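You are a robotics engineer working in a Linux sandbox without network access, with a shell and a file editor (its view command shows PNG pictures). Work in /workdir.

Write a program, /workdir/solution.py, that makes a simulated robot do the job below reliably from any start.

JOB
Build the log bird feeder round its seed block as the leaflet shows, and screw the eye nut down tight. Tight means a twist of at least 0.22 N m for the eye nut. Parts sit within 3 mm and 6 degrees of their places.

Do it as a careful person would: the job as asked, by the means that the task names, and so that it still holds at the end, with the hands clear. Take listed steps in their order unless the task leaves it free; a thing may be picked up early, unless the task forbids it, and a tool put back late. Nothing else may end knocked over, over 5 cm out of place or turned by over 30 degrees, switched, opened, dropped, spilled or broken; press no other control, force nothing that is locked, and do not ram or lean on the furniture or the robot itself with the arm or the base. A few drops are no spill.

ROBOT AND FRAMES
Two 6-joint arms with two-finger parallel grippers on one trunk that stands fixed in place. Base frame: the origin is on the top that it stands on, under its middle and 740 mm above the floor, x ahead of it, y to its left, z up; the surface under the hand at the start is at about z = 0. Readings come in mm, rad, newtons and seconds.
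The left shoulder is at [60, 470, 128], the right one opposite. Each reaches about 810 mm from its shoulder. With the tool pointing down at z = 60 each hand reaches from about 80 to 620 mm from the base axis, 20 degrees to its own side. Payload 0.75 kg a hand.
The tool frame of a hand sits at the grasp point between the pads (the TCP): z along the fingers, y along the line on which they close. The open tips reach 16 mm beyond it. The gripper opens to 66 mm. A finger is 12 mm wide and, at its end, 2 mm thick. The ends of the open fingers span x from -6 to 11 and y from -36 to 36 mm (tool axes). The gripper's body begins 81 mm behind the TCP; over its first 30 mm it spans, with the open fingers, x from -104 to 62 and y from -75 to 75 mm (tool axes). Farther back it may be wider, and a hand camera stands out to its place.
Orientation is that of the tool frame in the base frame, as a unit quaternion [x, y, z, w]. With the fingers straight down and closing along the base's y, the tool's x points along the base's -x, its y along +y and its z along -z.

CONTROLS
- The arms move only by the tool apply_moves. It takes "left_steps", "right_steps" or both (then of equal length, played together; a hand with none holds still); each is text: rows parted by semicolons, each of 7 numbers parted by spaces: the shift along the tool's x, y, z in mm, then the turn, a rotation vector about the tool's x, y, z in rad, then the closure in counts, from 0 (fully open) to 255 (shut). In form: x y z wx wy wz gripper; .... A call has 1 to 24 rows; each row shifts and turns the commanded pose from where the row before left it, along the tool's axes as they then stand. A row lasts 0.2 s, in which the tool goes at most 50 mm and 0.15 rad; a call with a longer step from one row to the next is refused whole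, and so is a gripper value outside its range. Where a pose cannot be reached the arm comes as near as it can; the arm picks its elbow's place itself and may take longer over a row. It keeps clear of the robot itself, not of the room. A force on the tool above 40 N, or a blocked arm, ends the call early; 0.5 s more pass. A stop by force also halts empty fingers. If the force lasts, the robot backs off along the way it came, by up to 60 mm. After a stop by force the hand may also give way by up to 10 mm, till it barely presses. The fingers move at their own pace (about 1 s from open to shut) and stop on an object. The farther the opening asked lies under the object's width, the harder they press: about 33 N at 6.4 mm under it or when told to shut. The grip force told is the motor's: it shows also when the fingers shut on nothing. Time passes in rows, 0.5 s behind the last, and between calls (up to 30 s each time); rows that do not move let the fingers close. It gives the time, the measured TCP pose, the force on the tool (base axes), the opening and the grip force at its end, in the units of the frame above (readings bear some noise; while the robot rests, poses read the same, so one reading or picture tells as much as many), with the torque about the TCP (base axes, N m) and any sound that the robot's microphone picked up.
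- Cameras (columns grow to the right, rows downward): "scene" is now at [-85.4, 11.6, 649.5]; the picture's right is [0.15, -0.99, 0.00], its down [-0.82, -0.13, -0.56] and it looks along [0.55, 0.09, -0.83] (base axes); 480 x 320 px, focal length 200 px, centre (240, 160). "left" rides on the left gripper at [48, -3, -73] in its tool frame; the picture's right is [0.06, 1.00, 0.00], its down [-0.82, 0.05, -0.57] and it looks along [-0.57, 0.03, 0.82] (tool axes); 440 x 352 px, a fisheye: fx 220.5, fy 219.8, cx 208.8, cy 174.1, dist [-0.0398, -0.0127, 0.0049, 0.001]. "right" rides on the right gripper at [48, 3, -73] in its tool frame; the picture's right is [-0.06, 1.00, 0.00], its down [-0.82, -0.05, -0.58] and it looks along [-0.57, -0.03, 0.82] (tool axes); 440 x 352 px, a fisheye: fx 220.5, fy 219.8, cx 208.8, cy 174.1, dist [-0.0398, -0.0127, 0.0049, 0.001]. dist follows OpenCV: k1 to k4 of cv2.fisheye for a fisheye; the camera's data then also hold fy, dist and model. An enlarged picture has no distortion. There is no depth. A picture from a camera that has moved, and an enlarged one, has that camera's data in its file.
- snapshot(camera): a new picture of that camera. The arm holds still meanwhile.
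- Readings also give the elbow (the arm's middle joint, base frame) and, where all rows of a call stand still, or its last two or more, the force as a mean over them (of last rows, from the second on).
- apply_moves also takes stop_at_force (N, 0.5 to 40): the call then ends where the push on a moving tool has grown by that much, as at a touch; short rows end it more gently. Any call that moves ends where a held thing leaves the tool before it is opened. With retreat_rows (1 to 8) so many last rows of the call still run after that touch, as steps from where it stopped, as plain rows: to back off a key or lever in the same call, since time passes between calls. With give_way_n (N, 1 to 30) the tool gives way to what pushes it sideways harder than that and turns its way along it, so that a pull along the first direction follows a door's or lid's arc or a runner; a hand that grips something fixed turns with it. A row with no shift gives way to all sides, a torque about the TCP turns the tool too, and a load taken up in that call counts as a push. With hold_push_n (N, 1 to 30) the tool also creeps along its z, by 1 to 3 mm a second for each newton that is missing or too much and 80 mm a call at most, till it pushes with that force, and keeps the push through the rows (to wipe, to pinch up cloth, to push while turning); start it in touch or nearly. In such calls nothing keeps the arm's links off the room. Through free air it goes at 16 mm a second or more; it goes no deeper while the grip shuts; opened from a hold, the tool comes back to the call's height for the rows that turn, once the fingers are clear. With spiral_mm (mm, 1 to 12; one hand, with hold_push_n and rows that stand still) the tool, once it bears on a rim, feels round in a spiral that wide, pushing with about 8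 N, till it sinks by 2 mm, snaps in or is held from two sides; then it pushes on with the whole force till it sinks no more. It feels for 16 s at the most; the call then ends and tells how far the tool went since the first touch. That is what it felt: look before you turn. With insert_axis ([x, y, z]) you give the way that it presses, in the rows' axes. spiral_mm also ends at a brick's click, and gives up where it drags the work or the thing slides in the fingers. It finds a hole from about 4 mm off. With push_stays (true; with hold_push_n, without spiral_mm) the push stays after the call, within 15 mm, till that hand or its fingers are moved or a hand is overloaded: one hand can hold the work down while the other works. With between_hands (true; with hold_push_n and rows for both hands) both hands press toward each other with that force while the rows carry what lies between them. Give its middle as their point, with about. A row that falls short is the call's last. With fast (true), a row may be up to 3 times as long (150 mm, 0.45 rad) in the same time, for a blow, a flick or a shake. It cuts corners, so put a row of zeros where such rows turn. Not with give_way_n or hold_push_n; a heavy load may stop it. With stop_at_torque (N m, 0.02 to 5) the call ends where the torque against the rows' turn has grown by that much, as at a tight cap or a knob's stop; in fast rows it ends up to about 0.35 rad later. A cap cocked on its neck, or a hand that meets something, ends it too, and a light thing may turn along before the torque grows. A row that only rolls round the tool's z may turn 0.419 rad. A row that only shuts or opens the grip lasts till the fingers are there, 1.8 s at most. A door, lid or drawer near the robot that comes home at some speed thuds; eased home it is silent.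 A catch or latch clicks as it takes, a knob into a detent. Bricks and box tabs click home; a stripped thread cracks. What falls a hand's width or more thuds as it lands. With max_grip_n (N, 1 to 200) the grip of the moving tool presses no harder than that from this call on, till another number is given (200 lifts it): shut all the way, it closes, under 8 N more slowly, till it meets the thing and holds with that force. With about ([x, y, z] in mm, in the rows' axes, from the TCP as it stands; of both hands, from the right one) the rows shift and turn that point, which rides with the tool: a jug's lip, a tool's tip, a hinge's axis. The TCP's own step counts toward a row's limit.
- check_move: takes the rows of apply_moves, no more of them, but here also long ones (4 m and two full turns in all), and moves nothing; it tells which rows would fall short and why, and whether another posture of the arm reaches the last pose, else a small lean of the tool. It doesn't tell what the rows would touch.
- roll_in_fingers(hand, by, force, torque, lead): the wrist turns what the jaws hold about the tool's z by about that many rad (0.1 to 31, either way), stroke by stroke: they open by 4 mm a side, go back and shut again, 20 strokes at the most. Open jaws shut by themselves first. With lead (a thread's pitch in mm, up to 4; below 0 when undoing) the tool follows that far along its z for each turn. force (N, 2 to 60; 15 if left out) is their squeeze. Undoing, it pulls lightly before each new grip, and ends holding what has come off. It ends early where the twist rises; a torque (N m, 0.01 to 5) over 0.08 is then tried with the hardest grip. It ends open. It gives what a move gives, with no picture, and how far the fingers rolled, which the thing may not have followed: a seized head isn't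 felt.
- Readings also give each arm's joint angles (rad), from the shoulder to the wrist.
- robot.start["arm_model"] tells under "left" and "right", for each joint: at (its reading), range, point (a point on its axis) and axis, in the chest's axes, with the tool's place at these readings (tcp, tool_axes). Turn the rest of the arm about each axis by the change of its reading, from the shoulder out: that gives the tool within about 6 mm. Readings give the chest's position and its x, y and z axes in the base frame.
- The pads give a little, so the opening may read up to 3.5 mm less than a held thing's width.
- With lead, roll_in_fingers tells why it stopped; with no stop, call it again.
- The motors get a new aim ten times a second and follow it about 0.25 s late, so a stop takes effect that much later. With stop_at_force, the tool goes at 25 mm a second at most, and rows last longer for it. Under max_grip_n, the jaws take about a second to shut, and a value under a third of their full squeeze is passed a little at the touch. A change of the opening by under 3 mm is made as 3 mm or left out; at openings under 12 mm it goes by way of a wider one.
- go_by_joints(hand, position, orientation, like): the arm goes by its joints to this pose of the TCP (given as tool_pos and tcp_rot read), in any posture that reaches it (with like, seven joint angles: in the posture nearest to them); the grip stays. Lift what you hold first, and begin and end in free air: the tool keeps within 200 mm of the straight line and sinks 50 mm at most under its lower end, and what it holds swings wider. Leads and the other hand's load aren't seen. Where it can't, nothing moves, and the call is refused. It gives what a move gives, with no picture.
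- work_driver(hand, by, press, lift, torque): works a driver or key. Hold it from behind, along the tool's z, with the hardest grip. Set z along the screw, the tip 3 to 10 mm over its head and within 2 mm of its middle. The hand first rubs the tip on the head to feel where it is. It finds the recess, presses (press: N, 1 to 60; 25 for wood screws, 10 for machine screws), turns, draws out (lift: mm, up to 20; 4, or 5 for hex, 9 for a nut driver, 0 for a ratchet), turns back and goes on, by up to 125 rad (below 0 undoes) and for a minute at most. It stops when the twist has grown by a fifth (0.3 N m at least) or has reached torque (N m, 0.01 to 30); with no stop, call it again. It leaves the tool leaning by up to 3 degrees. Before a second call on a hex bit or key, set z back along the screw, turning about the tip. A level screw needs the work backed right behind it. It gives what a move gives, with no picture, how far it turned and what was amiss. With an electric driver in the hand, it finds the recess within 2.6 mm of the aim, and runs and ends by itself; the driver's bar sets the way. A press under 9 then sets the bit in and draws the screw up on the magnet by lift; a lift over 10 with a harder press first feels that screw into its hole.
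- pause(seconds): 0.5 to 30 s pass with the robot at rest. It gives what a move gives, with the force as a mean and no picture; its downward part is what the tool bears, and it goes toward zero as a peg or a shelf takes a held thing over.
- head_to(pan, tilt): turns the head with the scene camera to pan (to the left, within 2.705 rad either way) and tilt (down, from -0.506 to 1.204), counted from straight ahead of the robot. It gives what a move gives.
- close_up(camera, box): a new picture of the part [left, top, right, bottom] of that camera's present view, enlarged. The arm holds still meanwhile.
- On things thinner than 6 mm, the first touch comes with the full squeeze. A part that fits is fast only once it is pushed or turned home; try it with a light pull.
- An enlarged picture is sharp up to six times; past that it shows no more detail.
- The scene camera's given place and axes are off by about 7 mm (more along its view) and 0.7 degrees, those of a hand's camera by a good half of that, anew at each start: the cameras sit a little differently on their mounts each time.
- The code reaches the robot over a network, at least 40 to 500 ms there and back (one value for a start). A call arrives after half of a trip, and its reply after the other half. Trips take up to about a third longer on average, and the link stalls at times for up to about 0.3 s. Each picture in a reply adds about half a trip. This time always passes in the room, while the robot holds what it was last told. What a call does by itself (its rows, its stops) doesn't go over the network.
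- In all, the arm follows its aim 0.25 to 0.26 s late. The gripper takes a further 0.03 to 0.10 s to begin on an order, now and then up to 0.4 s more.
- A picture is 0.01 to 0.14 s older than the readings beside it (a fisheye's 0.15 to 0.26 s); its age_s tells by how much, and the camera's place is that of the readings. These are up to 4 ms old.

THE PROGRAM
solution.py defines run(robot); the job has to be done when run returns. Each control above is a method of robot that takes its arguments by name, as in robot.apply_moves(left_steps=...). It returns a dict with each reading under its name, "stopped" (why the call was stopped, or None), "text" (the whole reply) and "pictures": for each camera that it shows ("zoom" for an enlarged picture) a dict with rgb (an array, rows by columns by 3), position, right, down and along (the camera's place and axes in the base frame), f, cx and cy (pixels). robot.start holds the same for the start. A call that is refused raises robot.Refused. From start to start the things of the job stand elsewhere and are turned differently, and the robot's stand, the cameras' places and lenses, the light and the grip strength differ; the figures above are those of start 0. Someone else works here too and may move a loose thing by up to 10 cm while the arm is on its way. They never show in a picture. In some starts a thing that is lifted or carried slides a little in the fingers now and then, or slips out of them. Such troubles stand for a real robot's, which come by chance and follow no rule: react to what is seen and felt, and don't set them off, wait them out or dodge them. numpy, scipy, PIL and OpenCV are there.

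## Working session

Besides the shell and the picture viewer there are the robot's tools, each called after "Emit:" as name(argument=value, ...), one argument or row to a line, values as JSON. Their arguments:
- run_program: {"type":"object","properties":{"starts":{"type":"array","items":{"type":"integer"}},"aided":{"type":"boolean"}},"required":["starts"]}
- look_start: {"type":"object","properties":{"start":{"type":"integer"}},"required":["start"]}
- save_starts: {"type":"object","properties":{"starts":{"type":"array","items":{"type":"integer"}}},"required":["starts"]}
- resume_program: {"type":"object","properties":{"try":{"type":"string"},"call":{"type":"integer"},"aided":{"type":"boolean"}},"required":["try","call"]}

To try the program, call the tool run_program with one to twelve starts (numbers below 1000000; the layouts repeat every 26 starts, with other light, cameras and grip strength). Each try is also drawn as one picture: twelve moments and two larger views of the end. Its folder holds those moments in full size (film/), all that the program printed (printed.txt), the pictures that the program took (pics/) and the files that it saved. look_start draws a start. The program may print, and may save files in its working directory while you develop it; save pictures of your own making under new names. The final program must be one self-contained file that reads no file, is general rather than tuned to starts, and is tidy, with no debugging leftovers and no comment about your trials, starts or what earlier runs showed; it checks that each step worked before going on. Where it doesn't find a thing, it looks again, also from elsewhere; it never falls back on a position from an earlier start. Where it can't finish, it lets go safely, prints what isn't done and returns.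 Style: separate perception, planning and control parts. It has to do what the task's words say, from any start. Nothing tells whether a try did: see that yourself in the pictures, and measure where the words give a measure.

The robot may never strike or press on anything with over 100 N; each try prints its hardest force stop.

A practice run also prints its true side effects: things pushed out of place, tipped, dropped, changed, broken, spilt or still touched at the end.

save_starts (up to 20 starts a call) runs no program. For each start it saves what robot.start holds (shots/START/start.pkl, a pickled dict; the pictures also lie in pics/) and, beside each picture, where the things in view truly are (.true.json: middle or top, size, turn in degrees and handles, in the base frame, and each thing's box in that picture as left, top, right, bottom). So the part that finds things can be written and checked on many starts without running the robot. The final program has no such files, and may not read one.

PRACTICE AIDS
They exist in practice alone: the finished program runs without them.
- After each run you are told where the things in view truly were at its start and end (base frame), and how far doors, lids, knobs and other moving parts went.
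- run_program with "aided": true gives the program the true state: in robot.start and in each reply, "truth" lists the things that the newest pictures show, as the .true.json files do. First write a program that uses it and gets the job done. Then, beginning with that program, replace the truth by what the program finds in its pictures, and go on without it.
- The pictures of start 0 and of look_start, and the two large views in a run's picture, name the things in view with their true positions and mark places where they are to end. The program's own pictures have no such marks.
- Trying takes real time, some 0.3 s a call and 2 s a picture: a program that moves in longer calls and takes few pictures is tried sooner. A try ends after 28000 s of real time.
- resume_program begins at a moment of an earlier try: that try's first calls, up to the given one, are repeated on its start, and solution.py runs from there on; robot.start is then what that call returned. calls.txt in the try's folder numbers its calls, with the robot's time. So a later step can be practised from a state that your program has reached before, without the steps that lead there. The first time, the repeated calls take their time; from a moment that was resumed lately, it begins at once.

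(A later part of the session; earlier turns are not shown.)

```bash
cd /workdir && cat src/g_planning.py
```

```text
# ======================================================================================
# Planning: free space, grasps and paths
# ======================================================================================

class Space:
    """The distance to the nearest obstacle, on a grid over the table."""

    CELL, FAR = 4.0, 68.0
    LOW, SIZE = np.array([40.0, -820.0, -8.0]), np.array([196, 411, 113])

    def __init__(self, bodies):
        heights = self.LOW[2] + self.CELL * np.arange(self.SIZE[2])
        self.grid = np.empty(self.SIZE, np.float32)
        self.grid[:] = np.minimum(heights, self.FAR)
        for body in bodies:
            if body.stamp is None or max(apart(body.pose, body.stamp[0])) > 0.3:
                body.stamp = body.pose, [self._patch(solid, body.pose) for solid in body.shape.solids]
            for cells, distances in body.stamp[1]:
                np.minimum(self.grid[cells], distances, out=self.grid[cells])

    def _patch(self, solid, where):
        corners = (carry(where, solid.corners) - self.LOW) / self.CELL
        first = np.clip(corners.min(axis=0) - self.FAR / self.CELL, 0, self.SIZE).astype(int)
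        last = np.clip(corners.max(axis=0) + self.FAR / self.CELL + 2, 0, self.SIZE).astype(int)
        cells = tuple(slice(a, b) for a, b in zip(first, last))
        x, y, z = (np.float32(low + self.CELL * index) for low, index in zip(self.LOW, np.ogrid[cells]))
        distances = np.full(last - first, -np.inf, np.float32)
        for a, b, c, d in np.float32(solid.planes @ inverse(where)):
            np.maximum(distances, (a * x + b * y) + (c * z + d), out=distances)
        return cells, distances

    def distance(self, points):
        index = ((points - self.LOW) / self.CELL).reshape(-1, 3)
        return map_coordinates(self.grid, index.T, order=1, mode='nearest').reshape(points.shape[:-1])


class Outline:
    """The gripper as dots, each with the margin that it has to keep."""

    def __init__(self):
        pieces = [(TIPS[side], 5.0, side) for side in TIPS] + [(ROOTS[side], 12.0, side) for side in ROOTS]
        rows = [(*dot, side, 0.3 * (spacing - 5))
                for shape, spacing, side in [*pieces, (PALM, 18.0, 0)] for dot in shape.dots(spacing)]
        rows = np.array(rows)
        self.closed, self.side = rows[:, :3], rows[:, 3]
        self.margins = rows[:, 4] + 0.04 * np.maximum(-self.closed[:, 2], 0)

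    def dots(self, openings):
        return self.closed + np.multiply.outer(np.multiply.outer(openings, self.side / 2), Y)


GRIPPER = Outline()
CAMERA_AXIS = unit((-0.57, 0.0, 0.82))


def gripper_bodies(hand, opening):
    """The fingertips, the fingers' roots and the palm of a hand."""
    fingers = [Body(shift(y=side * opening / 2), shapes[side], hand) for shapes in (TIPS, ROOTS) for side in (-1, 1)]
    return [*fingers, Body(np.eye(4), PALM, hand)]


def limb_bodies(link, posture):
    joints = (link.shoulder, *link.frames(posture)[:2])
    return [Body(pose(a, axes_from(b - a, np.cross(b - a, Z) + 1e-3)), LIMB) for a, b in zip(joints, joints[1:])]


def clearance(link, postures, openings, space, load=None):
    """How far the arm, and the dots of what it holds, keep from obstacles in each posture."""
    elbow, wrist, tools, _ = link.frames(postures)
    forearm = wrist[:, None] + np.linspace(0, 1, 9)[:, None] * (elbow - wrist)[:, None]
    gaps = [space.distance(carry(tools, GRIPPER.dots(openings))) - GRIPPER.margins,
            2 * (space.distance(forearm) - 45)]
    if load is not None:
        gaps.append(space.distance(carry(tools, load)))
    return np.hstack(gaps).min(axis=1)


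def limits(link):
    """The range of each joint that moves keep to; the wrist stays bent, clear of its dead point."""
    low, high = link.low + 0.06, link.high - 0.06
    low[4], high[4] = 0.2, 1.85
    return low, high


def strain(link, tools):
    """The postures for these tool poses, and a cost for nearness to their limits (inf: beyond)."""
    postures, stretch = link.postures(tools)
    low, high = limits(link)
    room = np.minimum(postures - low, high - postures).min(axis=-1)
    cost = np.maximum(stretch - 565, 0) ** 2 / 500 + np.maximum(0.25 - room, 0) ** 2 * 40
    return postures, np.where((stretch < 600) & (room > 0), cost, np.inf)


def crowding(gap):
    """A cost for passing so near to something."""
    return np.where(gap > 1, np.maximum(7 - np.minimum(gap, 7), 0) ** 2 / 8, np.inf)


def blindness(tools):
    """A cost for a hand camera that looks past the table."""
    return np.maximum(np.arccos(np.clip(-tools[..., 2, :3] @ CAMERA_AXIS, -1, 1)) / DEG - 50, 0) ** 2 / 900


def stance_costs(link, stations, openings, space):
    """The cost of having the tool at all of several stations (stations x choices x 4 x 4)."""
    postures, cost = strain(link, stations)
    cost = cost.max(axis=0)
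    cost[np.abs(np.diff(postures, axis=0)).max(axis=(0, 2), initial=0) > 1.2] = np.inf
    openings = np.broadcast_to(openings, cost.shape)
    gap = np.full(len(cost), np.inf)
    for at_station in postures:
        live = np.flatnonzero(np.isfinite(cost) & (gap > 1))
        for chunk in np.array_split(live, len(live) // 500 + 1):
            gap[chunk] = np.minimum(gap[chunk], clearance(link, at_station[chunk], openings[chunk], space))
    return cost + crowding(gap)


class Path:
    """Finds postures between which straight moves of the joints keep a safe distance from things."""

    WEIGHTS = np.array([3, 3, 2, 0.7, 1, 0.3])
    SAFE = 20.0

    def __init__(self, link, start, goal, opening, space, load=None):
        self.link, self.ends, self.setting = link, np.array([start, goal]), (opening, space, load)
        self.end_gaps, self.end_places = clearance(link, self.ends, *self.setting), link.tool(self.ends)[:, :3, 3]
        low, high = limits(link)
        self.low, self.high = np.minimum(low, self.ends.min(axis=0)), np.maximum(high, self.ends.max(axis=0))

    def advance(self, a, b):
        """The last safe posture on the way from a to b. Near its ends the path may be as close as they are."""
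        postures = np.linspace(a, b, int(np.abs((b - a) * self.WEIGHTS).max() / 0.05) + 2)
        away = np.linalg.norm(self.link.tool(postures)[:, None, :3, 3] - self.end_places, axis=2)
        least = (self.end_gaps - 1 + 0.2 * np.maximum(away - 25, 0)).min(axis=1)
        safe = clearance(self.link, postures, *self.setting) >= np.minimum(least, self.SAFE)
        safe &= np.all((postures >= self.low - 1e-6) & (postures <= self.high + 1e-6), axis=1)
        safe &= self.link.postures(self.link.tool(postures))[1] < 603
        return b if safe.all() else postures[max(np.argmin(safe) - 2, 0)]

    def free(self, *corners):
        return all(self.advance(a, b) is b for a, b in zip(corners, corners[1:]))

    def find(self):
        start, goal = self.ends
        retreats = ((0, 0), (30, 0), (70, 0), (130, 0), (30, 40), (110, 50))
        stops = [[self.link.postures(shift(z=up) @ self.link.tool(end) @ shift(z=-back))[0] for up, back in retreats]
                 for end in self.ends]
        stops = [[stop for stop in near_end if self.free(end, stop)] for end, near_end in zip(self.ends, stops)]
        ways = [[start, a, b, goal] for a, b in itertools.product(*stops)]
        for way in sorted(ways, key=lambda way: np.linalg.norm(np.diff(way, axis=0) * self.WEIGHTS, axis=1).sum()):
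            if self.free(*way):
                return way
        way = self._explore()
        return way and self._shorten(way)

    def _explore(self):
        """Grow a tree of ways from each end toward random postures, till the two meet."""
        random = np.random.default_rng(0)
        trees = [[[end]] for end in self.ends]
        span = np.array([0.25, 0.5, 0.5, 0.7, 0.6, 0.7])

        def grow(tree, target):
            way = min(tree, key=lambda way: np.linalg.norm((way[-1] - target) * self.WEIGHTS))
            tree.append([*way, self.advance(way[-1], target)])
            return tree[-1]

        for k in range(1500):
            middle = self.ends[0] + random.uniform(-0.1, 1.1) * (self.ends[1] - self.ends[0])
            one = grow(trees[k % 2], np.clip(middle + span * random.normal(size=6) * 0.6, self.low, self.high))
            other = grow(trees[1 - k % 2], one[-1])
            if other[-1] is one[-1]:
                return (one + other[::-1])[::1 - 2 * (k % 2)]
        return None

    def _shorten(self, way):
        for backward in (False, True):
            way = [a + share * (b - a) for a, b in zip(way, way[1:]) for share in (0, 0.33, 0.67)] + [way[-1]]
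            way, kept = way[::-1], [0]
            while kept[-1] < len(way) - 1:
                farther = (k for k in range(len(way) - 1, kept[-1] + 1, -1) if self.free(way[kept[-1]], way[k]))
                kept.append(next(farther, kept[-1] + 1))
            way = [way[k] for k in kept]
        return way


# ======================================================================================
# Planning: how each part gets to its seat
# ======================================================================================

BACK_OFF = 40.0  # mm from which a hand comes in to a part
FIRST_TURN = 45  # degrees by which the nut has to be turned before it is let go
Grip = collections.namedtuple('Grip', 'cost arm part tool width')


def cheapest(grips):
    return min((grip for grip in grips if np.isfinite(grip.cost)), key=lambda grip: grip.cost, default=None)


def entry_height(kind, seat):
    """How high over its seat a part with a hole is when that meets the tip of the rod."""
    return ROD_TOP - seat[2, 3] - kind.mouth


def best_turns(link, places, motions, tools, openings, space, further=()):
    """For each grasp, the least cost of moving a part so in one of these places, and that place.

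    The further motions are not needed, but it is better if the arm can make them too.
    """
    at = (places[:, None] @ tools).reshape(-1, 4, 4)
    stations = [motion @ at for motion in motions]
    stations = np.array([*stations, stations[-1] @ shift(z=-BACK_OFF)])
    cost = stance_costs(link, stations, np.tile(np.minimum(openings, FULL_OPENING), len(places)), space) + blindness(at)
    cost = (cost + sum(np.minimum(strain(link, motion @ at)[1], 0.7) for motion in further)).reshape(len(places), -1)
    return cost.min(axis=0), places[cost.argmin(axis=0)]


def among_best(costs, count):
    """Indices of so many of the finite costs: the least ones, with some variety."""
    order = np.argsort(costs + np.random.default_rng(0).uniform(0, 3, len(costs)))[:count]
    return order[np.isfinite(costs[order])]


class Planner:
    """Chooses the part, the arms and the grips for one seat. A grip's tool pose is in the part's frame.

    With each retry the grasps' costs are shaken more, so that other ways get their turn.
    """

    HAND_OVER = 4.0

    def __init__(self, arms, obstacles, kind, seat, retry=0):
        self.arms, self.obstacles, self.space, self.kind, self.seat = arms, obstacles, Space(obstacles), kind, seat
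        self.random = np.random.default_rng(retry)
        self.costs = kind.costs + self.random.uniform(0, min(retry, 4), len(kind.costs))
        self.seatings = {arm: self.seating(arm, kind.tools, kind.widths) for arm in arms}
        self.hardness = min((cost + kind.costs).min() for cost, _ in self.seatings.values())

    def seating(self, arm, tools, widths):
        """For each grasp, the cost of seating the part with it, and the part's pose there."""
        kind, seat = self.kind, self.seat
        rise = 25.0 if kind.mouth is None else entry_height(kind, seat) + 15
        motions = [shift(z=height) for height in np.linspace(rise, kind.drop, int(rise / 45) + 2)]
        turns = [seat @ turn(Z, -FIRST_TURN * share) @ inverse(seat) for share in (0.5, 1, 1.4, 1.8) if kind is NUT]
        return best_turns(arm.link, seat @ kind.seated, motions + turns[:2], tools, np.add(widths, 7), self.space, turns[2:])

    def held_seating(self, arm):
        """The cost of seating what an arm holds, and the part's pose there."""
        costs, places = self.seating(arm, inverse(arm.held.local)[None], [arm.width])
        return costs[0], places[0]

    def _takings(self, arm, part, grasps):
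        kind = self.kind
        cost, places = best_turns(arm.link, part.pose @ kind.alike, [shift(z=25), np.eye(4)],
                                  kind.tools[grasps], kind.widths[grasps] + 12, self.space)
        return cost + self.costs[grasps], inverse(part.pose) @ places

    def taking(self, parts):
        """The grip on one of these parts that leads to the seat most easily, or None."""
        kind, options = self.kind, []
        for arm in self.arms:
            later = self.seatings[arm][0]
            grasps = among_best(later + self.costs, 250)
            for part in parts if len(grasps) else ():
                cost, turns = self._takings(arm, part, grasps)
                k = np.argmin(cost + later[grasps])
                options.append(Grip(cost[k] + later[grasps[k]], arm, part, turns[k] @ kind.tools[grasps[k]], kind.widths[grasps[k]]))
        for arm in self.arms:
            if min((grip.cost for grip in options), default=np.inf) > self.HAND_OVER + self.hardness + 1.5:
                options += self._taking_to_hand_over(arm, parts)
        return cheapest(options)

    def lifting(self, parts):
        """The easiest grip on one of these parts, wherever it may lead; or None."""
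        kind, options = self.kind, []
        grasps = among_best(self.costs, 600)
        for arm, part in itertools.product(self.arms, parts):
            cost, turns = self._takings(arm, part, grasps)
            k = np.argmin(cost)
            options.append(Grip(cost[k], arm, part, turns[k] @ kind.tools[grasps[k]], kind.widths[grasps[k]]))
        return cheapest(options)

    def _taking_to_hand_over(self, giver, parts):
        kind = self.kind
        grasps = among_best(self.costs, 300)
        part, cost, turns = min(((part, *self._takings(giver, part, grasps)) for part in parts), key=lambda row: row[1].min())
        few = among_best(cost, 100)
        meeting = self.meeting(giver, kind.tools[grasps[few]], kind.widths[grasps[few]], cost[few]) if len(few) else None
        if meeting is None:
            return []
        k = few[meeting[0]]
        return [Grip(meeting[2].cost, giver, part, turns[k] @ kind.tools[grasps[k]], kind.widths[grasps[k]])]

    def meeting(self, giver, tools, widths, costs):
        """How one of the giver's grips is best handed on: its index, the part's pose and the taker's grip."""
        kind, taker = self.kind, self.arms[giver is self.arms[0]]
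        later = np.tile(self.seatings[taker][0] + self.costs, len(kind.alike))
        few = among_best(later, 320)
        if not len(few):
            return None
        others, other_widths = (kind.alike[:, None] @ kind.tools).reshape(-1, 4, 4)[few], kind.widths[few % len(kind.tools)]
        places = self._meeting_places()
        mine, theirs = self._holding_costs(giver, places, tools), self._holding_costs(taker, places, others)
        total = np.array([(column[:, None] + theirs).min(axis=0) for column in mine.T])
        total += costs[:, None] + later[few] + self._hand_gaps(tools, widths.max() + 8, others, other_widths + 10)
        for i, j in zip(*np.unravel_index(np.argsort(total, axis=None)[:600:12], total.shape)):
            for place in places[np.argsort(mine[:, i] + theirs[:, j])[:8]] if np.isfinite(total[i, j]) else ():
                if self._can_meet(giver, place @ tools[i], widths[i] + 8, taker, place @ others[j], other_widths[j] + 10):
                    return i, place, Grip(total[i, j] + self.HAND_OVER, taker, None, others[j], other_widths[j])
        return None

    def _meeting_places(self):
        """Random poses for the part in free air between the arms."""
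        places = np.tile(np.eye(4), (6000, 1, 1))
        places[:, :3, :3] = Rotation.from_quat(self.random.normal(size=(len(places), 4))).as_matrix()
        places[:, :3, 3] = self.random.uniform((330, -170, 130), (500, 170, 380), (len(places), 3))
        return places[self.space.distance(carry(places, self.kind.dots[::3])).min(axis=1) > 45][:2000]

    def _holding_costs(self, arm, places, tools):
        """The cost of each grasp (columns) in each place (rows); low places are better than high ones."""
        at = places[:, None] @ tools
        palm = self.space.distance(carry(at, [(0, 0, -150)]))[..., 0]
        return strain(arm.link, at)[1] + np.where(palm > 50, places[:, None, 2, 3] / 500, np.inf) + blindness(at) / 5

    @staticmethod
    def _hand_gaps(tools, opening, others, other_openings):
        """For each pair of grasps, a cost for the nearness of the two grippers."""
        bench = shift(440, 0, 330)
        space = Space(gripper_bodies(Body(bench), opening))
        dots = carry(others, GRIPPER.dots(other_openings)[:, ::3])
        return np.array([crowding((space.distance(carry(bench @ inverse(tool), dots)) - GRIPPER.margins[::3]).min(axis=1) / 1.5 - 2)
                         for tool in tools])

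    def _can_meet(self, *hands):
        """Whether each of two hands can come to its pose, and leave it, while the other is at its own."""
        for (arm, tool, opening), (other, *there) in itertools.permutations((hands[:3], hands[3:])):
            space = Space(self.obstacles + other.bodies_at(*there))
            stations = np.array([[tool @ shift(z=-back)] for back in (0, 20, BACK_OFF)])
            if stance_costs(arm.link, stations, opening, space)[0] > 8:
                return False
        return True


def tool_at(position, lean=0.0, toward=0.0):
    """A tool pose that points down, leaning by so many degrees toward a heading."""
    return shift(*position) @ turn(Z, toward) @ turn(Y, 180 - lean)


def near(kind):
    """The distance from which a hand's camera sees such a part well."""
    return 110.0 + 0.4 * kind.size


def plan_view(arms, place, distance, space, blockers, random, slant=30.0):
    """An arm, and a pose of its hand from which the camera sees a place past the fingers; or None.

    The line of sight is to be about so many degrees off the vertical.
    """
    turns = np.array([tool_at((0, 0, 0), lean, toward) @ turn(Z, flip)
                      for lean in range(0, 76, 15) for toward in range(0, 360, 20) for flip in (0, 180)])
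    options = []
    for arm, farther in itertools.product(arms, (1.0, 1.3, 1.7)):
        camera, tools = arm.camera.local, turns.copy()
        gaze = unit(camera[:3, 2] - 0.3 * camera[:3, 1]) * distance * farther
        tools[:, :3, 3] = place - turns[:, :3, :3] @ (camera[:3, 3] + gaze)
        back = turns[:, :3, :3] @ -gaze
        postures, cost = strain(arm.link, tools)
        cost += ((np.arccos(unit(back)[:, 2]) / DEG - slant) / 20) ** 2 + 6 * (farther - 1) + random.uniform(0, 1, len(cost))
        cost += 8 * (first_hit(blockers, place, back)[0] < 1)
        cost += crowding(clearance(arm.link, postures, FULL_OPENING, space) / 3.5 - 6)
        options.append((cost.min(), arm, tools[np.argmin(cost)]))
    cost, arm, tool = min(options, key=lambda option: option[0])
    return (arm, tool) if np.isfinite(cost) else None


def search_places(world, kind):
    """Places from which to search the whole table, those first that are near where such a part was."""
    start = world.last_seen.get(kind, (world.of(PARTS_TRAY) or [world.floor])[0].position)
    places = [np.array([x, y, 20.0]) for x in (400, 600) for y in range(-500, 501, 200)]
    return [np.array([*start[:2], 20.0])] + sorted(places, key=lambda place: np.linalg.norm(place - start))


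def elbow_room(part):
    """The room round a part that a hand may need to take it."""
    return Body(pose(part.middle * (1, 1, 0)), Shape([Solid(extrude(circle(130, 12), 2, 0, 25), ANY)], step=100.0))


def resting_places(arm, table, obstacles, random):
    """Poses in which an arm can lay what it holds on a level top with room round it, the easiest first."""
    kind, space, count = arm.held.kind, Space(obstacles), 4000
    places = random.choice(kind.rests, count) @ random.choice(kind.alike, count)
    places[:, :3] = about(2, random.uniform(0, 2 * np.pi, count)) @ places[:, :3]
    places[:, :2, 3] += random.uniform((340, -560), (660, 560), (count, 2))
    feet = carry(places, block(kind.shape.low - 8, kind.shape.high + 8)) * (1, 1, 0)
    reach = first_hit([table, *obstacles], 1e5 * Z, feet.reshape(-1, 3) - 1e5 * Z)[0].reshape(count, -1)
    ground = np.where(np.isfinite(reach), np.maximum(1 - reach, 0) * 1e5, 1e3)
    places[:, 2, 3] += ground[:, 0]
    places = places[(np.ptp(ground, axis=1) < 1) & (ground[:, 0] < 15)]
    places = places[space.distance(carry(places, kind.dots[::2]) + 16 * Z).min(axis=1) > 14]
    tools = shift(z=kind.drop) @ places @ inverse(arm.held.local)
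    stations = np.array([shift(z=25) @ tools, tools, tools @ shift(z=-BACK_OFF)])
    cost = stance_costs(arm.link, stations, min(arm.width + 10, FULL_OPENING), space)
    cost += np.linalg.norm(places[:, :3, 3] - arm.held.position, axis=1) / 150
    return places[among_best(cost, 8)]


def rail_spots(world):
    """Poses on the rails of the tray and of the rack, with x along the rail."""
    on_tray = [shift(TRAY_RAIL_X + side * NOTCH_AT, TRAY_RAIL_Y + along, RAIL_TOP) @ turn(Z, 90)
               for side in (-1, 1) for along in (-20, 0, 20)]
    on_rack = [shift(along, row + side * NOTCH_AT, RAIL_TOP)
               for row in (-RACK_ROW, RACK_ROW) for side in (-1, 1) for along in (-70, 0, 70)]
    spots = [part.pose @ spot @ half for part in world.of(PARTS_TRAY, RACK)
             for spot in (on_rack if part.kind is RACK else on_tray) for half in spins(2)]
    return np.array(spots)


def plan_perch(arms, collar, spots, space):
    """The pinch that takes the collar to one of these spots, and the spot; or None."""
    tools, options = collar_pinches(), []
    openings, motions = np.full(len(tools), 38.0), [shift(z=20), np.eye(4)]
    for arm in arms:
        cost, places = best_turns(arm.link, collar.pose @ COLLAR.alike, motions, tools, openings, space)
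        for spot in spots:
            total = cost + best_turns(arm.link, spot[None], motions, tools, openings, space)[0] + apart(spot, collar.pose)[0] / 100
            k = np.argmin(total)
            options.append((Grip(total[k], arm, collar, inverse(collar.pose) @ places[k] @ tools[k], 27.0), spot @ tools[k]))
    return min((option for option in options if np.isfinite(option[0].cost)), key=lambda option: option[0].cost, default=None)


def plan_stroke(arms, nut, space):
    """A grip on the faces of the nut's ring, and the degrees by which to turn it clockwise; or None.

    The fingers may close a little ahead of the ring. The stroke ends where it is easy for a hand to go on.
    """
    tools = np.array([half @ grasp((0, 0, RING_Z), pitch, flip, 12)
                      for half in spins(2) for pitch in range(45, 76, 5) for flip in (0, 180)])
    angles = np.arange(0, 181, 6)
    at = (np.array([nut.pose @ turn(Z, -angle) for angle in angles])[:, None] @ tools).reshape(-1, 4, 4)
    costs = np.array([stance_costs(arm.link, np.array([at, at @ shift(z=-BACK_OFF)]), 22.0, space) + blindness(at) / 4
                      for arm in arms]).reshape(len(arms), len(angles), -1)
    options = []
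    for first, last in [(first, last) for first in range(4) for last in range(first + 2, len(angles) - 6)]:
        cost, onward = costs[:, first:last + 1].max(axis=1), costs[:, last - 1:last + 6].max(axis=1).min()
        which, k = np.unravel_index(np.argmin(cost), cost.shape)
        total = cost[which, k] + min(onward, 6) + first ** 2 - angles[last] / 30
        options.append((Grip(total, arms[which], nut, turn(Z, -angles[first]) @ tools[k], 7.0), angles[last] - angles[first]))
    return min((option for option in options if np.isfinite(option[0].cost)), key=lambda option: option[0].cost, default=None)
```

```bash
cd /workdir && cat src/b_shapes.py src/b_tkinds.py && cat src/d_search.py
```

```text
# ======================================================================================
# The shapes of the parts
# ======================================================================================

WOOD, BOARD, RED, COPPER, SEED, ROOFING, STEEL, TRAY, MAT, PAPER, BLACK, ANY = range(12)

# Measures in mm, each in its part's own frame. R: radius; BORE: radius of a hole; HALF: half a length.
LOG_R, LOG_HALF, NOTCH_AT, NOTCH_HALF, NOTCH_FLAT = 11.0, 67.4, 45.0, 10.5, 8.0
FLOOR_HALF, FLOOR_TOP, SILL_Z, ROD_R, ROD_TOP = 85.0, 14.0, 19.0, 2.9, 205.7
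SEED_R, SEED_HALF, SEED_BORE = 27.0, 37.5, 4.4
GABLE_HALF_Y, GABLE_EAVE, GABLE_TOP = 6.0, 11.2, 50.0
RIDGE_HALF, RIDGE_HALF_Y, RIDGE_H, ROOF_BORE = 80.0, 11.0, 21.0, 4.4
ROOF_HALF, ROOF_HALF_Y, ROOF_START, ROOF_DROP, ROOF_THICK = 78.2, 88.0, 21.9, 72.0, 6.2
COLLAR_FOOT_R, COLLAR_TOP_R, COLLAR_H, COLLAR_BORE = 14.0, 11.0, 9.0, 3.75
BOSS_R, BOSS_H, RING_R, RING_WIRE_R, RING_Z = 9.0, 11.0, 13.3, 3.5, 26.0
TRAY_X, TRAY_Y, TRAY_FOOT, TRAY_TOP, RAIL_TOP, RAIL_HALF = 125.0, 150.0, 2.7, 10.7, 18.2, 9.5
TRAY_RAIL_X, TRAY_RAIL_Y, TRAY_RAIL_HALF = -45.0, -110.0, 38.0
PEG_R, PEG_TOP, PEGS = 2.3, 17.5, ((88.0, -111.0), (88.0, -20.0), (88.0, 60.0))
RACK_X, RACK_Y, RACK_ROW, RACK_RAIL_X = 115.0, 150.0, 76.0, 105.5
LEAF_HALF, LEAF_BACK, LEAF_TOP, LEAF_THICK, LEAF_BASE, LEAF_RIB = 210.0, 137.0, 263.0, 4.0, 193.0, 125.0

# Cuts through a finger, from its tip back: z, least and greatest x, inner and outer y beyond the opening.
TIP_Z = 16.0
FINGER = ((TIP_Z, -1.7, 8.4, 0.0, 1.55), (-29.0, -17.4, 17.4, 4.35, 21.6), (-41.0, -22.0, 29.0, 5.3, 26.0),
          (-56.0, -25.0, 30.0, 6.5, 28.0), (-77.0, -17.0, 22.0, 6.5, 28.0))


def log_pieces(top_notches=True, lower=-np.inf):
    """Corner sets of a log along x, with a flat notch above and below near each end."""
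    whole = circle(LOG_R)
    cut = []
    for a, b in zip(whole, np.roll(whole, -1, axis=0)):
        top = NOTCH_FLAT if top_notches else np.inf
        if -NOTCH_FLAT <= a[1] <= top:
            cut.append(a)
        for level in (-NOTCH_FLAT, top):
            if (a[1] - level) * (b[1] - level) < 0:
                cut.append(a + (b - a) * (level - a[1]) / (b[1] - a[1]))
    inner, outer = NOTCH_AT - NOTCH_HALF, NOTCH_AT + NOTCH_HALF
    stops = [-LOG_HALF, -outer, -inner, inner, outer, LOG_HALF]
    pieces = [extrude(cut if k % 2 else whole, 0, stops[k], stops[k + 1]) for k in range(5)]
    for piece in pieces:
        piece[:, 2] = np.maximum(piece[:, 2], lower)
    return pieces


def log_shape():
    return Shape([Solid(p, WOOD) for p in log_pieces()])


def gable_shape():
    h = LOG_HALF
    board = extrude([(-h, 0), (h, 0), (h, GABLE_EAVE), (0, GABLE_TOP), (-h, GABLE_EAVE)],
                    1, -GABLE_HALF_Y, GABLE_HALF_Y)
    return Shape([Solid(p, WOOD) for p in log_pieces(top_notches=False)] + [Solid(board, RED)])


def floor_shape():
    h = FLOOR_HALF
    solids = [Solid(block((-h, -h, 0), (h, h, FLOOR_TOP)), BOARD),
              Solid(extrude(circle(ROD_R, 16), 2, FLOOR_TOP, ROD_TOP), STEEL)]
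    for side in (-1, 1):
        solids += [Solid(p + (0, side * NOTCH_AT, SILL_Z), WOOD)
                   for p in log_pieces(lower=FLOOR_TOP - SILL_Z - 0.5)]
    return Shape(solids)


def seed_shape():
    h = SEED_HALF
    return Shape([Solid(extrude(circle(SEED_R, 48), 2, -h, h), SEED)],
                 rim_marks(SEED_BORE, h, 1) + rim_marks(SEED_BORE, -h, -1))


def roof_shape():
    """The ridge runs along x; the origin is the middle of the hole in its top face."""
    solids = [Solid(block((-RIDGE_HALF, -RIDGE_HALF_Y, -RIDGE_H), (RIDGE_HALF, RIDGE_HALF_Y, 0)), WOOD)]
    inner = np.array([RIDGE_HALF_Y, -ROOF_START])
    slope = unit(np.array([ROOF_HALF_Y, -ROOF_DROP + 0.87 * ROOF_THICK]) - inner)
    down = np.array([slope[1], -slope[0]]) * ROOF_THICK
    outer = inner + slope * (ROOF_HALF_Y - inner[0]) / slope[0]
    for side in (-1, 1):
        section = np.array([inner, outer, outer + down, inner + down]) * (side, 1)
        solids.append(Solid(extrude(section, 0, -ROOF_HALF, ROOF_HALF), ROOFING))
    return Shape(solids, rim_marks(ROOF_BORE, 0, 1))


def collar_shape():
    """The origin is the middle of the wide face."""
    cone = np.vstack([np.insert(circle(COLLAR_FOOT_R), 2, 0, axis=1),
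                      np.insert(circle(COLLAR_TOP_R), 2, COLLAR_H, axis=1)])
    return Shape([Solid(cone, COPPER)],
                 rim_marks(COLLAR_BORE, COLLAR_H, 1) + rim_marks(COLLAR_BORE, 0, -1), step=2.0)


def nut_shape():
    """The origin is the mouth of the thread; the ring stands in the x-z plane."""
    solids = [Solid(extrude(circle(BOSS_R), 2, 0, BOSS_H), STEEL)]
    tube = np.insert(circle(RING_WIRE_R, 16), 2, 0, axis=1) + (RING_R, 0, 0)
    cuts = [carry(shift(z=RING_Z) @ turn(Y, a), tube) for a in np.linspace(0, 360, 25)]
    solids += [Solid(np.vstack(pair), STEEL) for pair in zip(cuts, cuts[1:])]
    return Shape(solids, rim_marks(ROD_R, 0, -1), step=2.0)


def rack_shape(loaded=False):
    solids = [Solid(block((-RACK_X, -RACK_Y, TRAY_FOOT), (RACK_X, RACK_Y, TRAY_TOP)), TRAY)]
    for y in (a + b * NOTCH_AT for a in (-RACK_ROW, RACK_ROW) for b in (-1, 1)):
        solids.append(Solid(block((-RACK_RAIL_X, y - RAIL_HALF, TRAY_TOP),
                                  (RACK_RAIL_X, y + RAIL_HALF, RAIL_TOP)), TRAY))
    for x, y in itertools.product(range(-88, 89, 44), (-RACK_ROW, RACK_ROW)) if loaded else ():
        log = extrude(circle(LOG_R, 16) + (x, RAIL_TOP + NOTCH_FLAT), 1, y - LOG_HALF, y + LOG_HALF)
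        solids.append(Solid(log, WOOD))
    return Shape(solids, step=4.0)


def tray_shape():
    solids = [Solid(block((-TRAY_X, -TRAY_Y, TRAY_FOOT), (TRAY_X, TRAY_Y, TRAY_TOP)), TRAY)]
    y, h = TRAY_RAIL_Y, TRAY_RAIL_HALF
    for x in (TRAY_RAIL_X + b * NOTCH_AT for b in (-1, 1)):
        solids.append(Solid(block((x - RAIL_HALF, y - h, TRAY_TOP), (x + RAIL_HALF, y + h, RAIL_TOP)), TRAY))
    solids += [Solid(extrude(circle(PEG_R, 12) + peg, 2, TRAY_TOP, PEG_TOP), TRAY) for peg in PEGS]
    return Shape(solids, step=4.0)


def leaflet_shape():
    """The sheet leans back from its foot line, which runs along y through the origin."""
    section = [(0, 0), (-LEAF_THICK, 0), (-LEAF_BACK, LEAF_TOP), (-LEAF_BACK - LEAF_THICK, LEAF_TOP - 1)]
    rib = [(-LEAF_THICK, 0), (10 - LEAF_BASE, 0), np.multiply(section[-1], 0.85)]
    pieces = [extrude(section, 1, -LEAF_HALF, LEAF_HALF),
              block((-LEAF_BASE, -LEAF_HALF, 0), (-LEAF_THICK, LEAF_HALF, 2))]
    pieces += [extrude(rib, 1, side * LEAF_RIB - 2, side * LEAF_RIB + 2) for side in (-1, 1)]
    return Shape([Solid(piece, PAPER) for piece in pieces], step=6.0)


def finger_sections(side):
    return [block((a, inner, z), (b, outer, z)) * (1, side, 1) for z, a, b, inner, outer in FINGER]


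def fingertip_shape(side):
    return Shape([Solid(np.vstack(finger_sections(side)[:2]), BLACK)], step=2.0, creases=False)


def finger_root_shape(side):
    sections = finger_sections(side)
    return Shape([Solid(np.vstack(pair), BLACK) for pair in zip(sections[1:], sections[2:])], step=6.0)


def palm_shape():
    boxes = [((-17, -76, -102), (23, 76, -77)), ((-35, -30, -142), (20, 30, -98)),
             ((-108, -24, -142), (-34, 24, -95)), ((-35, -35, -215), (35, 35, -140)),
             ((20, -9, -97), (62, 9, -74))]
    return Shape([Solid(block(*b), BLACK) for b in boxes], step=8.0)


def limb_shape():
    """The upper arm or the forearm, along z from the joint that carries it."""
    return Shape([Solid(extrude(circle(42, 8), 2, -20, 320), BLACK)], step=12.0)


# ======================================================================================
# The kinds of parts: where they belong, how they can lie, and how they can be held
# ======================================================================================

TIPS = {side: fingertip_shape(side) for side in (-1, 1)}
ROOTS = {side: finger_root_shape(side) for side in (-1, 1)}
PALM, LIMB = palm_shape(), limb_shape()
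PAD_X = 3.3
FULL_OPENING = 66.0


def grasp(point, pitch, flip, depth, yaw=0.0, roll=0.0):
    """A tool pose that closes along y on a point, leaning toward +x by pitch.

    The fingertips reach depth beyond the point. With flip 0 the camera is on the upper side.
    """
    return (shift(*point) @ turn(Z, yaw) @ turn(X, roll) @ turn(Y, 180 + pitch) @ turn(Z, flip)
            @ shift(x=-PAD_X, z=depth - TIP_Z))


class Kind:
    """What all parts of one kind share.

    count: how many there are; rests: the ways it can lie, and wobble: by how many degrees they
    may be off; alike: the turns that leave it looking the same; seated: those that its seat
    allows; grasps: rows of tool pose, width between the fingers and cost; squeeze: the grip force;
    mouth: the height at which the rod enters it; drop: from how high over its place it is let go;
    looks: the shape that it is recognised by; mix_ups: the turns that are hard to tell from afar.
    """

    def __init__(self, name, shape, count=1, rests=(), wobble=0.05, alike=(np.eye(4),), seated=None,
                 grasps=(), squeeze=20.0, mouth=None, drop=0.0, looks=None, mix_ups=()):
        self.name, self.shape, self.count, self.wobble, self.squeeze = name, shape, count, wobble, squeeze
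        self.mouth, self.drop, self.looks, self.mix_ups = mouth, drop, looks or shape, mix_ups
        self.rests = np.array([shift(z=-carry(rest, shape.corners)[:, 2].min()) @ rest for rest in rests] or [np.eye(4)])
        self.alike = np.array(alike)
        self.ups = (self.rests[:, None] @ self.alike)[..., 2, :3].reshape(-1, 3)
        self.seated = self.alike if seated is None else np.array(seated)
        self.tools, self.widths, self.costs = (np.array([row[k] for row in grasps]) for k in range(3))
        self.centre, self.size = (shape.low + shape.high) / 2, np.max(shape.high - shape.low)
        self.dots = shape.dots(np.clip(self.size / 14, 4, 10))


def spins(count):
    return [turn(Z, 360 * k / count) for k in range(count)]


def either_way_up(turns):
    return turns + [t @ turn(X, 180) for t in turns]


def log_grasps():
    return [(grasp((along, 0, 0), pitch, flip, depth, roll=roll), 22.0,
             (along / 32) ** 2 + (roll / 25) ** 2 + (pitch / 50) ** 2 + (9 - depth) / 4)
            for along in (0, 12, 22, 30, 60) for pitch in (-30, -15, 0, 15, 25, 32, 39, 46, 54)
            for roll in (-50, -40, -30, -20, -10, 0, 10, 20, 30, 40, 50) for flip in (0, 180) for depth in (5, 8)]


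def gable_grasps():
    by_faces = [(grasp((along, 0, 25 - 0.2 * along), pitch, flip, 7), 12.0, (along / 20) ** 2 + (pitch / 50) ** 2)
                for along in (0, 12, 24) for pitch in range(-60, 61, 6) for flip in (0, 180)]
    by_peak = [(grasp((0, 0, 19.5), pitch, flip, 3, roll=roll), 60.0, 4.0 + (pitch / 20) ** 2)
               for roll in (-90, -84, 84, 90) for pitch in range(-30, 31, 10) for flip in (0, 180)]
    return by_faces + by_peak


def seed_grasps():
    return [(grasp((0, 0, height), pitch, flip, depth), 54.0, ((pitch - 60) / 30) ** 2 + (9 - depth) / 4 + height / 40)
            for height in (0, 12, 24) for pitch in range(42, 91, 6) for flip in (0, 180) for depth in (5, 9)]


def roof_grasps():
    return [(grasp((along, 0, -10), pitch, flip, 6), 22.0, (along / 25) ** 2 + (pitch / 60) ** 2)
            for along in (0, 12, 24, 40) for pitch in range(24, 85, 6) for flip in (0, 180)]


def collar_grasps():
    """By the rim, with the fingertips reaching past it."""
    from_above = [(shift(x=-2.5) @ grasp((0, 0, 5 * np.sin(pitch * DEG) - 3.5), pitch, flip, 0), 27.0, ((pitch - 30) / 20) ** 2)
                  for pitch in range(20, 56, 5) for flip in (0, 180)]
    from_below = [(grasp((0, 0, 2), pitch, flip, 2), 27.0, 3.0) for pitch in (150, 165, 180) for flip in (0, 180)]
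    return from_above + from_below


def collar_pinches():
    """By the cone, where the collar stands on a flat top."""
    return np.array([shift(x=-4) @ grasp((0, 0, 5 * np.sin(pitch * DEG) + 3), pitch, flip, 0)
                     for pitch in range(10, 41, 5) for flip in (0, 180)])


def nut_grasps():
    by_boss = [(grasp((0, 0, 4.5), pitch, flip, depth, yaw=yaw), 18.0, 0.5 + (6 - depth) / 3)
               for yaw in (-90, 90) for pitch in range(70, 131, 6) for flip in (0, 180) for depth in (3, 6)]
    by_ring = [(grasp((0, 0, RING_Z), pitch, flip, depth), 7.0, ((pitch - 35) / 30) ** 2 + (10 - depth) / 8)
               for pitch in range(20, 71, 5) for flip in (0, 180) for depth in (0, 10)]
    return by_boss + by_ring


UPRIGHT = np.eye(4)
FLOOR = Kind('floor', floor_shape(), alike=spins(2))
RACK = Kind('log rack', rack_shape(), alike=spins(2), looks=rack_shape(loaded=True))
PARTS_TRAY = Kind('tray', tray_shape())
LEAFLET = Kind('leaflet', leaflet_shape())
SEED_BLOCK = Kind('seed block', seed_shape(), 1, [UPRIGHT, turn(X, 90)], 4.0, either_way_up(spins(36)),
                  grasps=seed_grasps(), squeeze=12.0, mouth=-SEED_HALF)
LOG = Kind('log', log_shape(), 10, [UPRIGHT], 3.0, either_way_up(spins(2)), grasps=log_grasps(),
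           mix_ups=[turn(X, angle) for angle in range(15, 180, 15)])
GABLE = Kind('gable', gable_shape(), 2, [UPRIGHT, turn(X, 96)], 5.0, spins(2), grasps=gable_grasps())
ROOF = Kind('roof', roof_shape(), 1, [UPRIGHT], 5.0, spins(2), grasps=roof_grasps(), squeeze=30.0, mouth=-RIDGE_H)
COLLAR = Kind('collar', collar_shape(), 1, [UPRIGHT, turn(X, 180), turn(X, 108.4)], 4.0, spins(36), grasps=collar_grasps(),
              squeeze=15.0, mouth=0.0, drop=8.0, mix_ups=[shift(z=COLLAR_H) @ turn(X, 180)])
NUT = Kind('eye nut', nut_shape(), 1, [UPRIGHT, turn(X, 100)], 10.0, spins(2), seated=spins(60), grasps=nut_grasps(),
           mouth=0.0)
KINDS = (LEAFLET, RACK, FLOOR, GABLE, ROOF, PARTS_TRAY, SEED_BLOCK, LOG, COLLAR, NUT)
FIXTURES = (LEAFLET, FLOOR, PARTS_TRAY, RACK)


def assembly():
    """The leaflet's steps: each a kind of part and its seats in the floor's frame."""
    steps = [(SEED_BLOCK, [shift(z=FLOOR_TOP + SEED_HALF + 1)])]
    for layer in range(1, 7):
        height = SILL_Z + 2 * NOTCH_FLAT * layer
        seats = [turn(Z, 90 * (layer % 2)) @ shift(0, side * NOTCH_AT, height) for side in (-1, 1)]
        steps.append((LOG if layer < 6 else GABLE, seats))
    ridge = height + GABLE_TOP + 23.0
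    return steps + [(ROOF, [shift(z=ridge) @ turn(Z, 90)]), (COLLAR, [shift(z=ridge)]), (NUT, [shift(z=ROD_TOP)])]


STEPS = assembly()
NUT_DOWN = STEPS[-2][1][0][2, 3] + COLLAR_H


# ======================================================================================
# Perception: finding the parts
# ======================================================================================

def find_table(view):
    """The table, as the outline of the patches of mat at its level."""
    points = np.moveaxis(np.mgrid[0:800:4, -800:800:4, 0:1][..., 0], 0, -1)
    pixels = view.project(points)
    mat = (view.shows(pixels) & (view.likeness(pixels, MAT) > 0.3)).astype(np.uint8)
    patch = points[cv2.morphologyEx(mat, cv2.MORPH_OPEN, np.ones((6, 6))) > 0][:, :2]
< truncated lines 301-315 >
... information((slip, slip, height or min(0.05 + wobble / 2, 2.0)), (wobble, wobble, swing))


def levelling(kind, poses):
    """The rotation vector that takes a part in a pose (or in each of several) to the nearest of its ways to lie."""
    ups = kind.ups[np.argmax(poses[..., 2, :3] @ kind.ups.T, axis=-1)]
    return np.cross(np.einsum('...ij,...j->...i', poses[..., :3, :3], ups), Z)


def levelled(kind, where):
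    return nudge(where @ shift(*kind.centre), np.array([0, 0, 0, *levelling(kind, where)])) @ shift(*-kind.centre)


def lower(part, eye, grounds):
    """Level a part (but for the nut), and slide it along the line of sight till it rests on the grounds or on the table."""
    if part.kind is not NUT:
        part.pose = levelled(part.kind, part.pose)
    play = np.array([(x, y, 0.0) for x, y in itertools.product((-4, -2, 0, 2, 4), repeat=2)])
    for _ in range(2):
        gap = part.position[2]
        if part.kind not in FIXTURES:
            edges = carry(part.pose, part.shape.points)
            dots = (edges[np.argsort(edges[:, 2])[:len(edges) // 2:2]] + play[:, None]).reshape(-1, 3)
            above = part.position + 1e5 * Z
            gaps = np.minimum((first_hit(grounds, above, dots - above)[0] - 1) * 1e5, dots[:, 2])
            gap = np.where(gaps > gaps.mean() - 60, gaps, np.inf).reshape(len(play), -1).min(axis=1).max()
        ray = part.position - eye
        part.pose = shift(*(ray * -gap / ray[2])) @ part.pose


def distinct(kind, poses, scores, count, spacing):
    """Indices of the poses with the best scores, of which no two put the part in nearly the same place."""
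    marks = carry(poses[:, None] @ kind.alike, kind.shape.high[None])[:, :, 0]
    chosen, left = [], np.argsort(-scores)
    while len(left) and len(chosen) < count:
        chosen.append(left[0])
        left = left[np.maximum(np.linalg.norm(marks[left] - marks[left[0], 0], axis=2).min(axis=1),
                               np.linalg.norm(poses[left, :3, 3] - poses[left[0], :3, 3], axis=1)) > spacing]
    return chosen


class Silhouettes:
    """The cells of a grid that a small part covers, seen along z, in thousands of turns about its middle."""

    CELL, SIDE, PLAY = 1.6, 32, 7

    def __init__(self, kind):
        self.turns = np.tile(np.eye(4), (6000, 1, 1))
        self.turns[:, :3, :3] = Rotation.from_quat(np.random.default_rng(0).normal(size=(6000, 4))).as_matrix()
        self.turns = self.turns @ shift(*-kind.centre)
        cells = (carry(self.turns, kind.shape.skin)[..., :2] / self.CELL + self.SIDE / 2).astype(int)
        self.masks = np.zeros((6000, self.SIDE ** 2), np.float32)
        np.put_along_axis(self.masks, cells @ (self.SIDE, 1), self.CELL ** 2, axis=1)

    def match(self, worth):
        """For each turn, the pose in which the part covers the most worth (a function of points), and that sum."""
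        half = self.SIDE // 2 + self.PLAY
        patch = worth((np.moveaxis(np.mgrid[-half:half, -half:half, 0:1][..., 0], 0, -1) + (0.5, 0.5, 0)) * self.CELL)
        windows = np.lib.stride_tricks.sliding_window_view(patch, (self.SIDE, self.SIDE))
        sums = self.masks @ windows.reshape(-1, self.SIDE ** 2).T
        poses = self.turns.copy()
        poses[:, :2, 3] += (np.column_stack(np.unravel_index(sums.argmax(axis=1), windows.shape[:2])) - self.PLAY) * self.CELL
        return poses, sums.max(axis=1)


NUT_OUTLINES = Silhouettes(NUT)


class Search:
    """Finds parts in a view, where they explain its colours better than the known bodies do."""

    PITCH = 2
    SAMPLES = 160

    def __init__(self, view, table, known, seed):
        self.view, self.table, self.known = view, table, []
        self.random = np.random.default_rng(seed)
        self.size = view.size // self.PITCH
        self.pixels = np.mgrid[:self.size[1], :self.size[0]][::-1].reshape(2, -1).T * self.PITCH
        self.rays = view.rays(self.pixels)
        self.likeness = LIKENESS[view.colour[self.pixels[:, 1], self.pixels[:, 0]]]
        self.reach, self.material = np.full(len(self.rays), np.inf), np.full(len(self.rays), ANY)
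        self.speckle = self._contrast(5, 11, 0.04)
        for body in (table, *known):
            self.add(body)

    def _contrast(self, wide, blur, full):
        """How much each pixel's brightness stands out from that of a window so wide, from 0 to 1."""
        grey = self.view.rgb.mean(axis=2).astype(np.uint8)
        contrast = cv2.blur(np.abs(np.log((grey + 8.0) / (cv2.medianBlur(grey, wide) + 8.0))), (blur, blur))
        return np.minimum(contrast[self.pixels[:, 1], self.pixels[:, 0]] / full, 1)

    def add(self, body):
        self.known.append(body)
        reach, material = first_hit([body], self.view.position, self.rays)
        closer = reach < self.reach
        self.reach[closer], self.material[closer] = reach[closer], material[closer]
        self.gains = None

    def _gains(self):
        """For each pixel and material, how much better it would explain the pixel.

        Seed is speckled; what the leaflet shows does not count.
        """
        expected = np.where(self.material == ANY, 0.6, self.likeness[np.arange(len(self.rays)), self.material])
        gains = self.likeness - expected[:, None]
        gains[:, SEED] = self.likeness[:, SEED] * self.speckle ** 2 - expected
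        gains[self.material == PAPER] = 0
        return gains

    def gain(self, kind, poses):
        """For each pose, how much better such a part there would explain the colours (-1 to 1)."""
        shape, few = kind.looks, slice(self.SAMPLES * (4 if kind in FIXTURES else 1))
        points = carry(poses, shape.skin[few])
        toward = self.view.position - points
        distance = np.linalg.norm(toward, axis=-1)
        weight = np.maximum(np.sum(toward * (shape.skin_normals[few] @ np.swapaxes(poses[:, :3, :3], 1, 2)), axis=-1), 0)
        pixels = self.view.project(points)
        cell = np.clip(pixels / self.PITCH + 0.5, 0, self.size - 1).astype(int) @ (1, self.size[0])
        seen = self.view.shows(pixels) & (distance < self.reach[cell] + (0 if kind in FIXTURES else 25))
        return np.sum(self.gains[cell, shape.skin_materials[few]] * weight * seen, axis=1) / (weight.sum(axis=1) + 1e-9)

    def guesses(self, kind, rest, tries=5000, keep=60):
        """The best few poses of a part that lies in this way: random guesses, bred toward more gain."""
        shape, random = kind.looks, self.random
        merit = np.maximum(self.gains[:, np.unique(shape.skin_materials)].max(axis=1) - 0.2, 0) ** 2
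        merit = merit * (self.material != ANY) + 1e-9
        picks = random.choice(len(merit), tries, p=merit / merit.sum())
        pixels, poses = self.pixels[picks], np.tile(rest, (tries, 1, 1))
        if kind not in FIXTURES:
            behind = self.view.position[2] + self.rays[picks, 2] * np.minimum(self.reach[picks], 1e4)
            poses[:, 2, 3] += np.where(np.arange(tries) % 3, 10, np.clip(behind, 0, 200))
        poses[:, :3] = about(2, random.uniform(0, 2 * np.pi, tries)) @ poses[:, :3]
        spots = np.einsum('nij,nj->ni', poses[:, :3, :3], random.choice(shape.skin, tries)) + poses[:, :3, 3]
        poses[:, :3, 3] += self.view.on_level(pixels, spots[:, 2:]) - spots
        size = kind.size
        for spread in (1.0, 0.6, 0.35, 0.2, 0.1):
            poses = self._best(kind, poses, keep, size * spread / 8)[0]
            young = np.repeat(poses, 16, axis=0)
            young[:, :3, :3] = about(2, random.normal(size=len(young)) * 25 * DEG * spread) @ young[:, :3, :3]
            young[:, :2, 3] += random.normal(size=(len(young), 2)) * size / 8 * spread
            poses = np.vstack([poses, young])
            keep = keep * 3 // 4
        return self._best(kind, poses, 6, size / 6)

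    def _best(self, kind, poses, count, spacing):
        gain = self.gain(kind, poses)
        chosen = distinct(kind, poses, gain, count, spacing)
        return poses[chosen], gain[chosen]

    def _steel(self):
        """A picture of how much each pixel looks like steel on bare ground: it glints, and it mirrors the warm room."""
        scale = self.view.focal[0] / (1.2 * self.view.position[2])
        colour = cv2.GaussianBlur(self.view.rgb, (0, 0), max(0.5 * scale, 0.8))[self.pixels[:, 1], self.pixels[:, 0]] + 8
        redness = np.log(colour[:, 0] / colour[:, 1]).reshape(self.size[::-1])
        disc = cv2.getStructuringElement(cv2.MORPH_ELLIPSE, (int(26 * scale / self.PITCH) | 1,) * 2)
        on_tray = redness.ravel()[self.material == TRAY]
        ground = np.maximum(cv2.morphologyEx(redness, cv2.MORPH_OPEN, disc), np.percentile(on_tray, 30) if len(on_tray) else -1)
        warmth = np.clip((redness - ground) / 0.06 - 0.3, 0, 1)
        grey = self.likeness[:, [STEEL, TRAY, MAT, BLACK]].max(axis=1)
        glint = (grey * self._contrast(int(26 * scale) | 1, 1, 0.25)).reshape(warmth.shape)
        plain, bare = (cv2.erode(np.isin(self.material, materials).astype(np.uint8).reshape(warmth.shape), np.ones((7, 7)))
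                       for materials in ((TRAY, MAT), (TRAY, MAT, BOARD)))
        return np.where(plain, 1 - (1 - warmth) * (1 - 0.4 * glint), glint * bare).astype(np.float32)

    def _nut_guesses(self, steel, spot):
        """Poses in which the nut's silhouette covers the most steel round a spot: some at rest and some leaning."""
        frame = pose(spot, axes_from(spot - self.view.position, X))
        poses, covered = NUT_OUTLINES.match(lambda cells: steel(carry(frame, cells)) - 0.3)
        poses = frame @ poses
        lean = np.linalg.norm(levelling(NUT, poses), axis=1)
        fits = covered > max(60, covered.max() / 2)
        resting, leaning = (poses[kept][distinct(NUT, poses[kept], covered[kept], 9, 9.0)]
                            for kept in (fits & (lean < 0.3), fits & (lean > 0.3) & (lean < 0.7)))
        guesses = [*(levelled(NUT, where) for where in resting), *leaning]
        return [shift(*(frame[:3, 2] * (8 - carry(guess, NUT.dots)[:, 2].min()) / frame[2, 2])) @ guess for guess in guesses]

    def _find_nut(self):
        """The nut, which may lean in any way: at one of the largest spots of steel, in the turn whose edges suit best."""
        view, picture = self.view, self._steel()

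        def steel(points):
            pixels = view.project(points)
            return view.sample(picture, pixels / self.PITCH) * view.shows(pixels)

        points = np.moveaxis(np.mgrid[240:800:2, -700:700:2, 20:21][..., 0], 0, -1)
        distance = np.linalg.norm(points - view.position, axis=-1)
        areas = cv2.GaussianBlur(steel(points) ** 2 * (view.position[2] - 20) / distance * (distance < 2 * view.focal[0]), (0, 0), 5)
        best, support, least = None, 0.0, areas.max() / 2
        for _ in range(3):
            spot = points.reshape(-1, 3)[np.argmax(areas)]
            guesses = self._nut_guesses(steel, spot) if areas.max() > least else []
            areas[np.linalg.norm(points - spot, axis=-1) < 40] = 0
            if guesses:
                nut = Part(NUT, guesses[0])
                share = best_fit([(view, [nut], self.known)], nut, guesses, rest_belief(NUT, 6.0, 10.0))[0]
                nut.mix_ups = [inverse(nut.pose) @ guess for guess in guesses]
                best, support = max((best, support), (nut, share), key=lambda option: option[1])
        return best, support + 0.1

    def find(self, kind):
        """The likeliest further part of this kind, and the share of its outline that the view bears out."""
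        if kind is NUT:
            return self._find_nut()
        if self.gains is None:
            self.gains = self._gains()
        guesses = [guess for rest in kind.rests for guess in zip(*self.guesses(kind, rest))]
        guesses.sort(key=lambda guess: -guess[1])
        best, merit, support = None, 0.0, 0.0
        for where, gain in guesses:
            if gain < max(0.1, 0.6 * guesses[0][1]) or support > 0.85:
                break
            body = Body(where, kind.looks)
            fit = Fit([(self.view, [body], self.known)], {body: rest_belief(kind, 12.0, 10.0)})
            fit.run((12.0, 6.0, 3.0, 1.5)[kind not in FIXTURES:])
            share, gain = fit.support(body)[0], self.gain(kind, body.pose[None])[0]
            on_table = self.table.shape.distance(body.position[None] * (1, 1, 0))[0] < 40 + kind.size / 2
            if on_table and gain > 0.1 and share * gain ** 0.5 > merit:
                best, merit, support = Part(kind, body.pose), share * gain ** 0.5, share
        return best, support


class World:
    """What is known of the things on the table. It is stale when something is not where it was."""

    def __init__(self):
        self.table, self.room, self.parts, self.stale = None, None, [], False
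        self.last_seen, self.searches = {}, 0

    def of(self, *kinds):
        return [part for part in self.parts if part.kind in kinds]

    def loose(self, *kinds):
        """The parts that still lie about."""
        return [part for part in self.of(*kinds or KINDS) if part.parent is None and part.kind not in FIXTURES]

    def lacks(self, kind):
        return len(self.of(kind)) < kind.count

    @property
    def floor(self):
        return next(iter(self.of(FLOOR)), None)

    def feeder(self):
        """The floor, and the parts that sit on it."""
        return [self.floor] + [part for part in self.parts if part.parent is self.floor]

    def on_seat(self, kind, seat):
        return [part for part in self.of(kind) if part.parent is self.floor and apart(part.local, seat)[0] < 14]

    def open_steps(self):
        """The steps that have empty seats: each a kind of part and those seats."""
        steps = [(kind, [seat for seat in seats if not self.on_seat(kind, seat)]) for kind, seats in STEPS]
        return [step for step in steps if step[1]]

    def doubt_top(self):
        """Cast doubt on the parts of the last step that has been begun."""
        layers = [[part for seat in seats for part in self.on_seat(kind, seat)] for kind, seats in STEPS]
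        for part in next((layer for layer in layers[::-1] if layer), ()):
            part.sure = False

    def forget(self, part):
        self.last_seen[part.kind] = part.middle
        self.parts.remove(part)

    def discover(self, view, kinds, blockers, bars):
        """Add and return the lacking parts of these kinds that the view shows; the bars are ever lower shares of outline."""
        count = len(self.parts)
        for bar in bars:
            lacking = [kind for kind in kinds if self.lacks(kind)]
            self.searches += 1
            search = lacking and Search(view, self.table, [*self.parts, *blockers], self.searches)
            for kind in lacking:
                while self.lacks(kind):
                    part, support = search.find(kind)
                    if support < bar:
                        break
                    search.add(part)
                    self.parts.append(part)
        return self.parts[count:]
```

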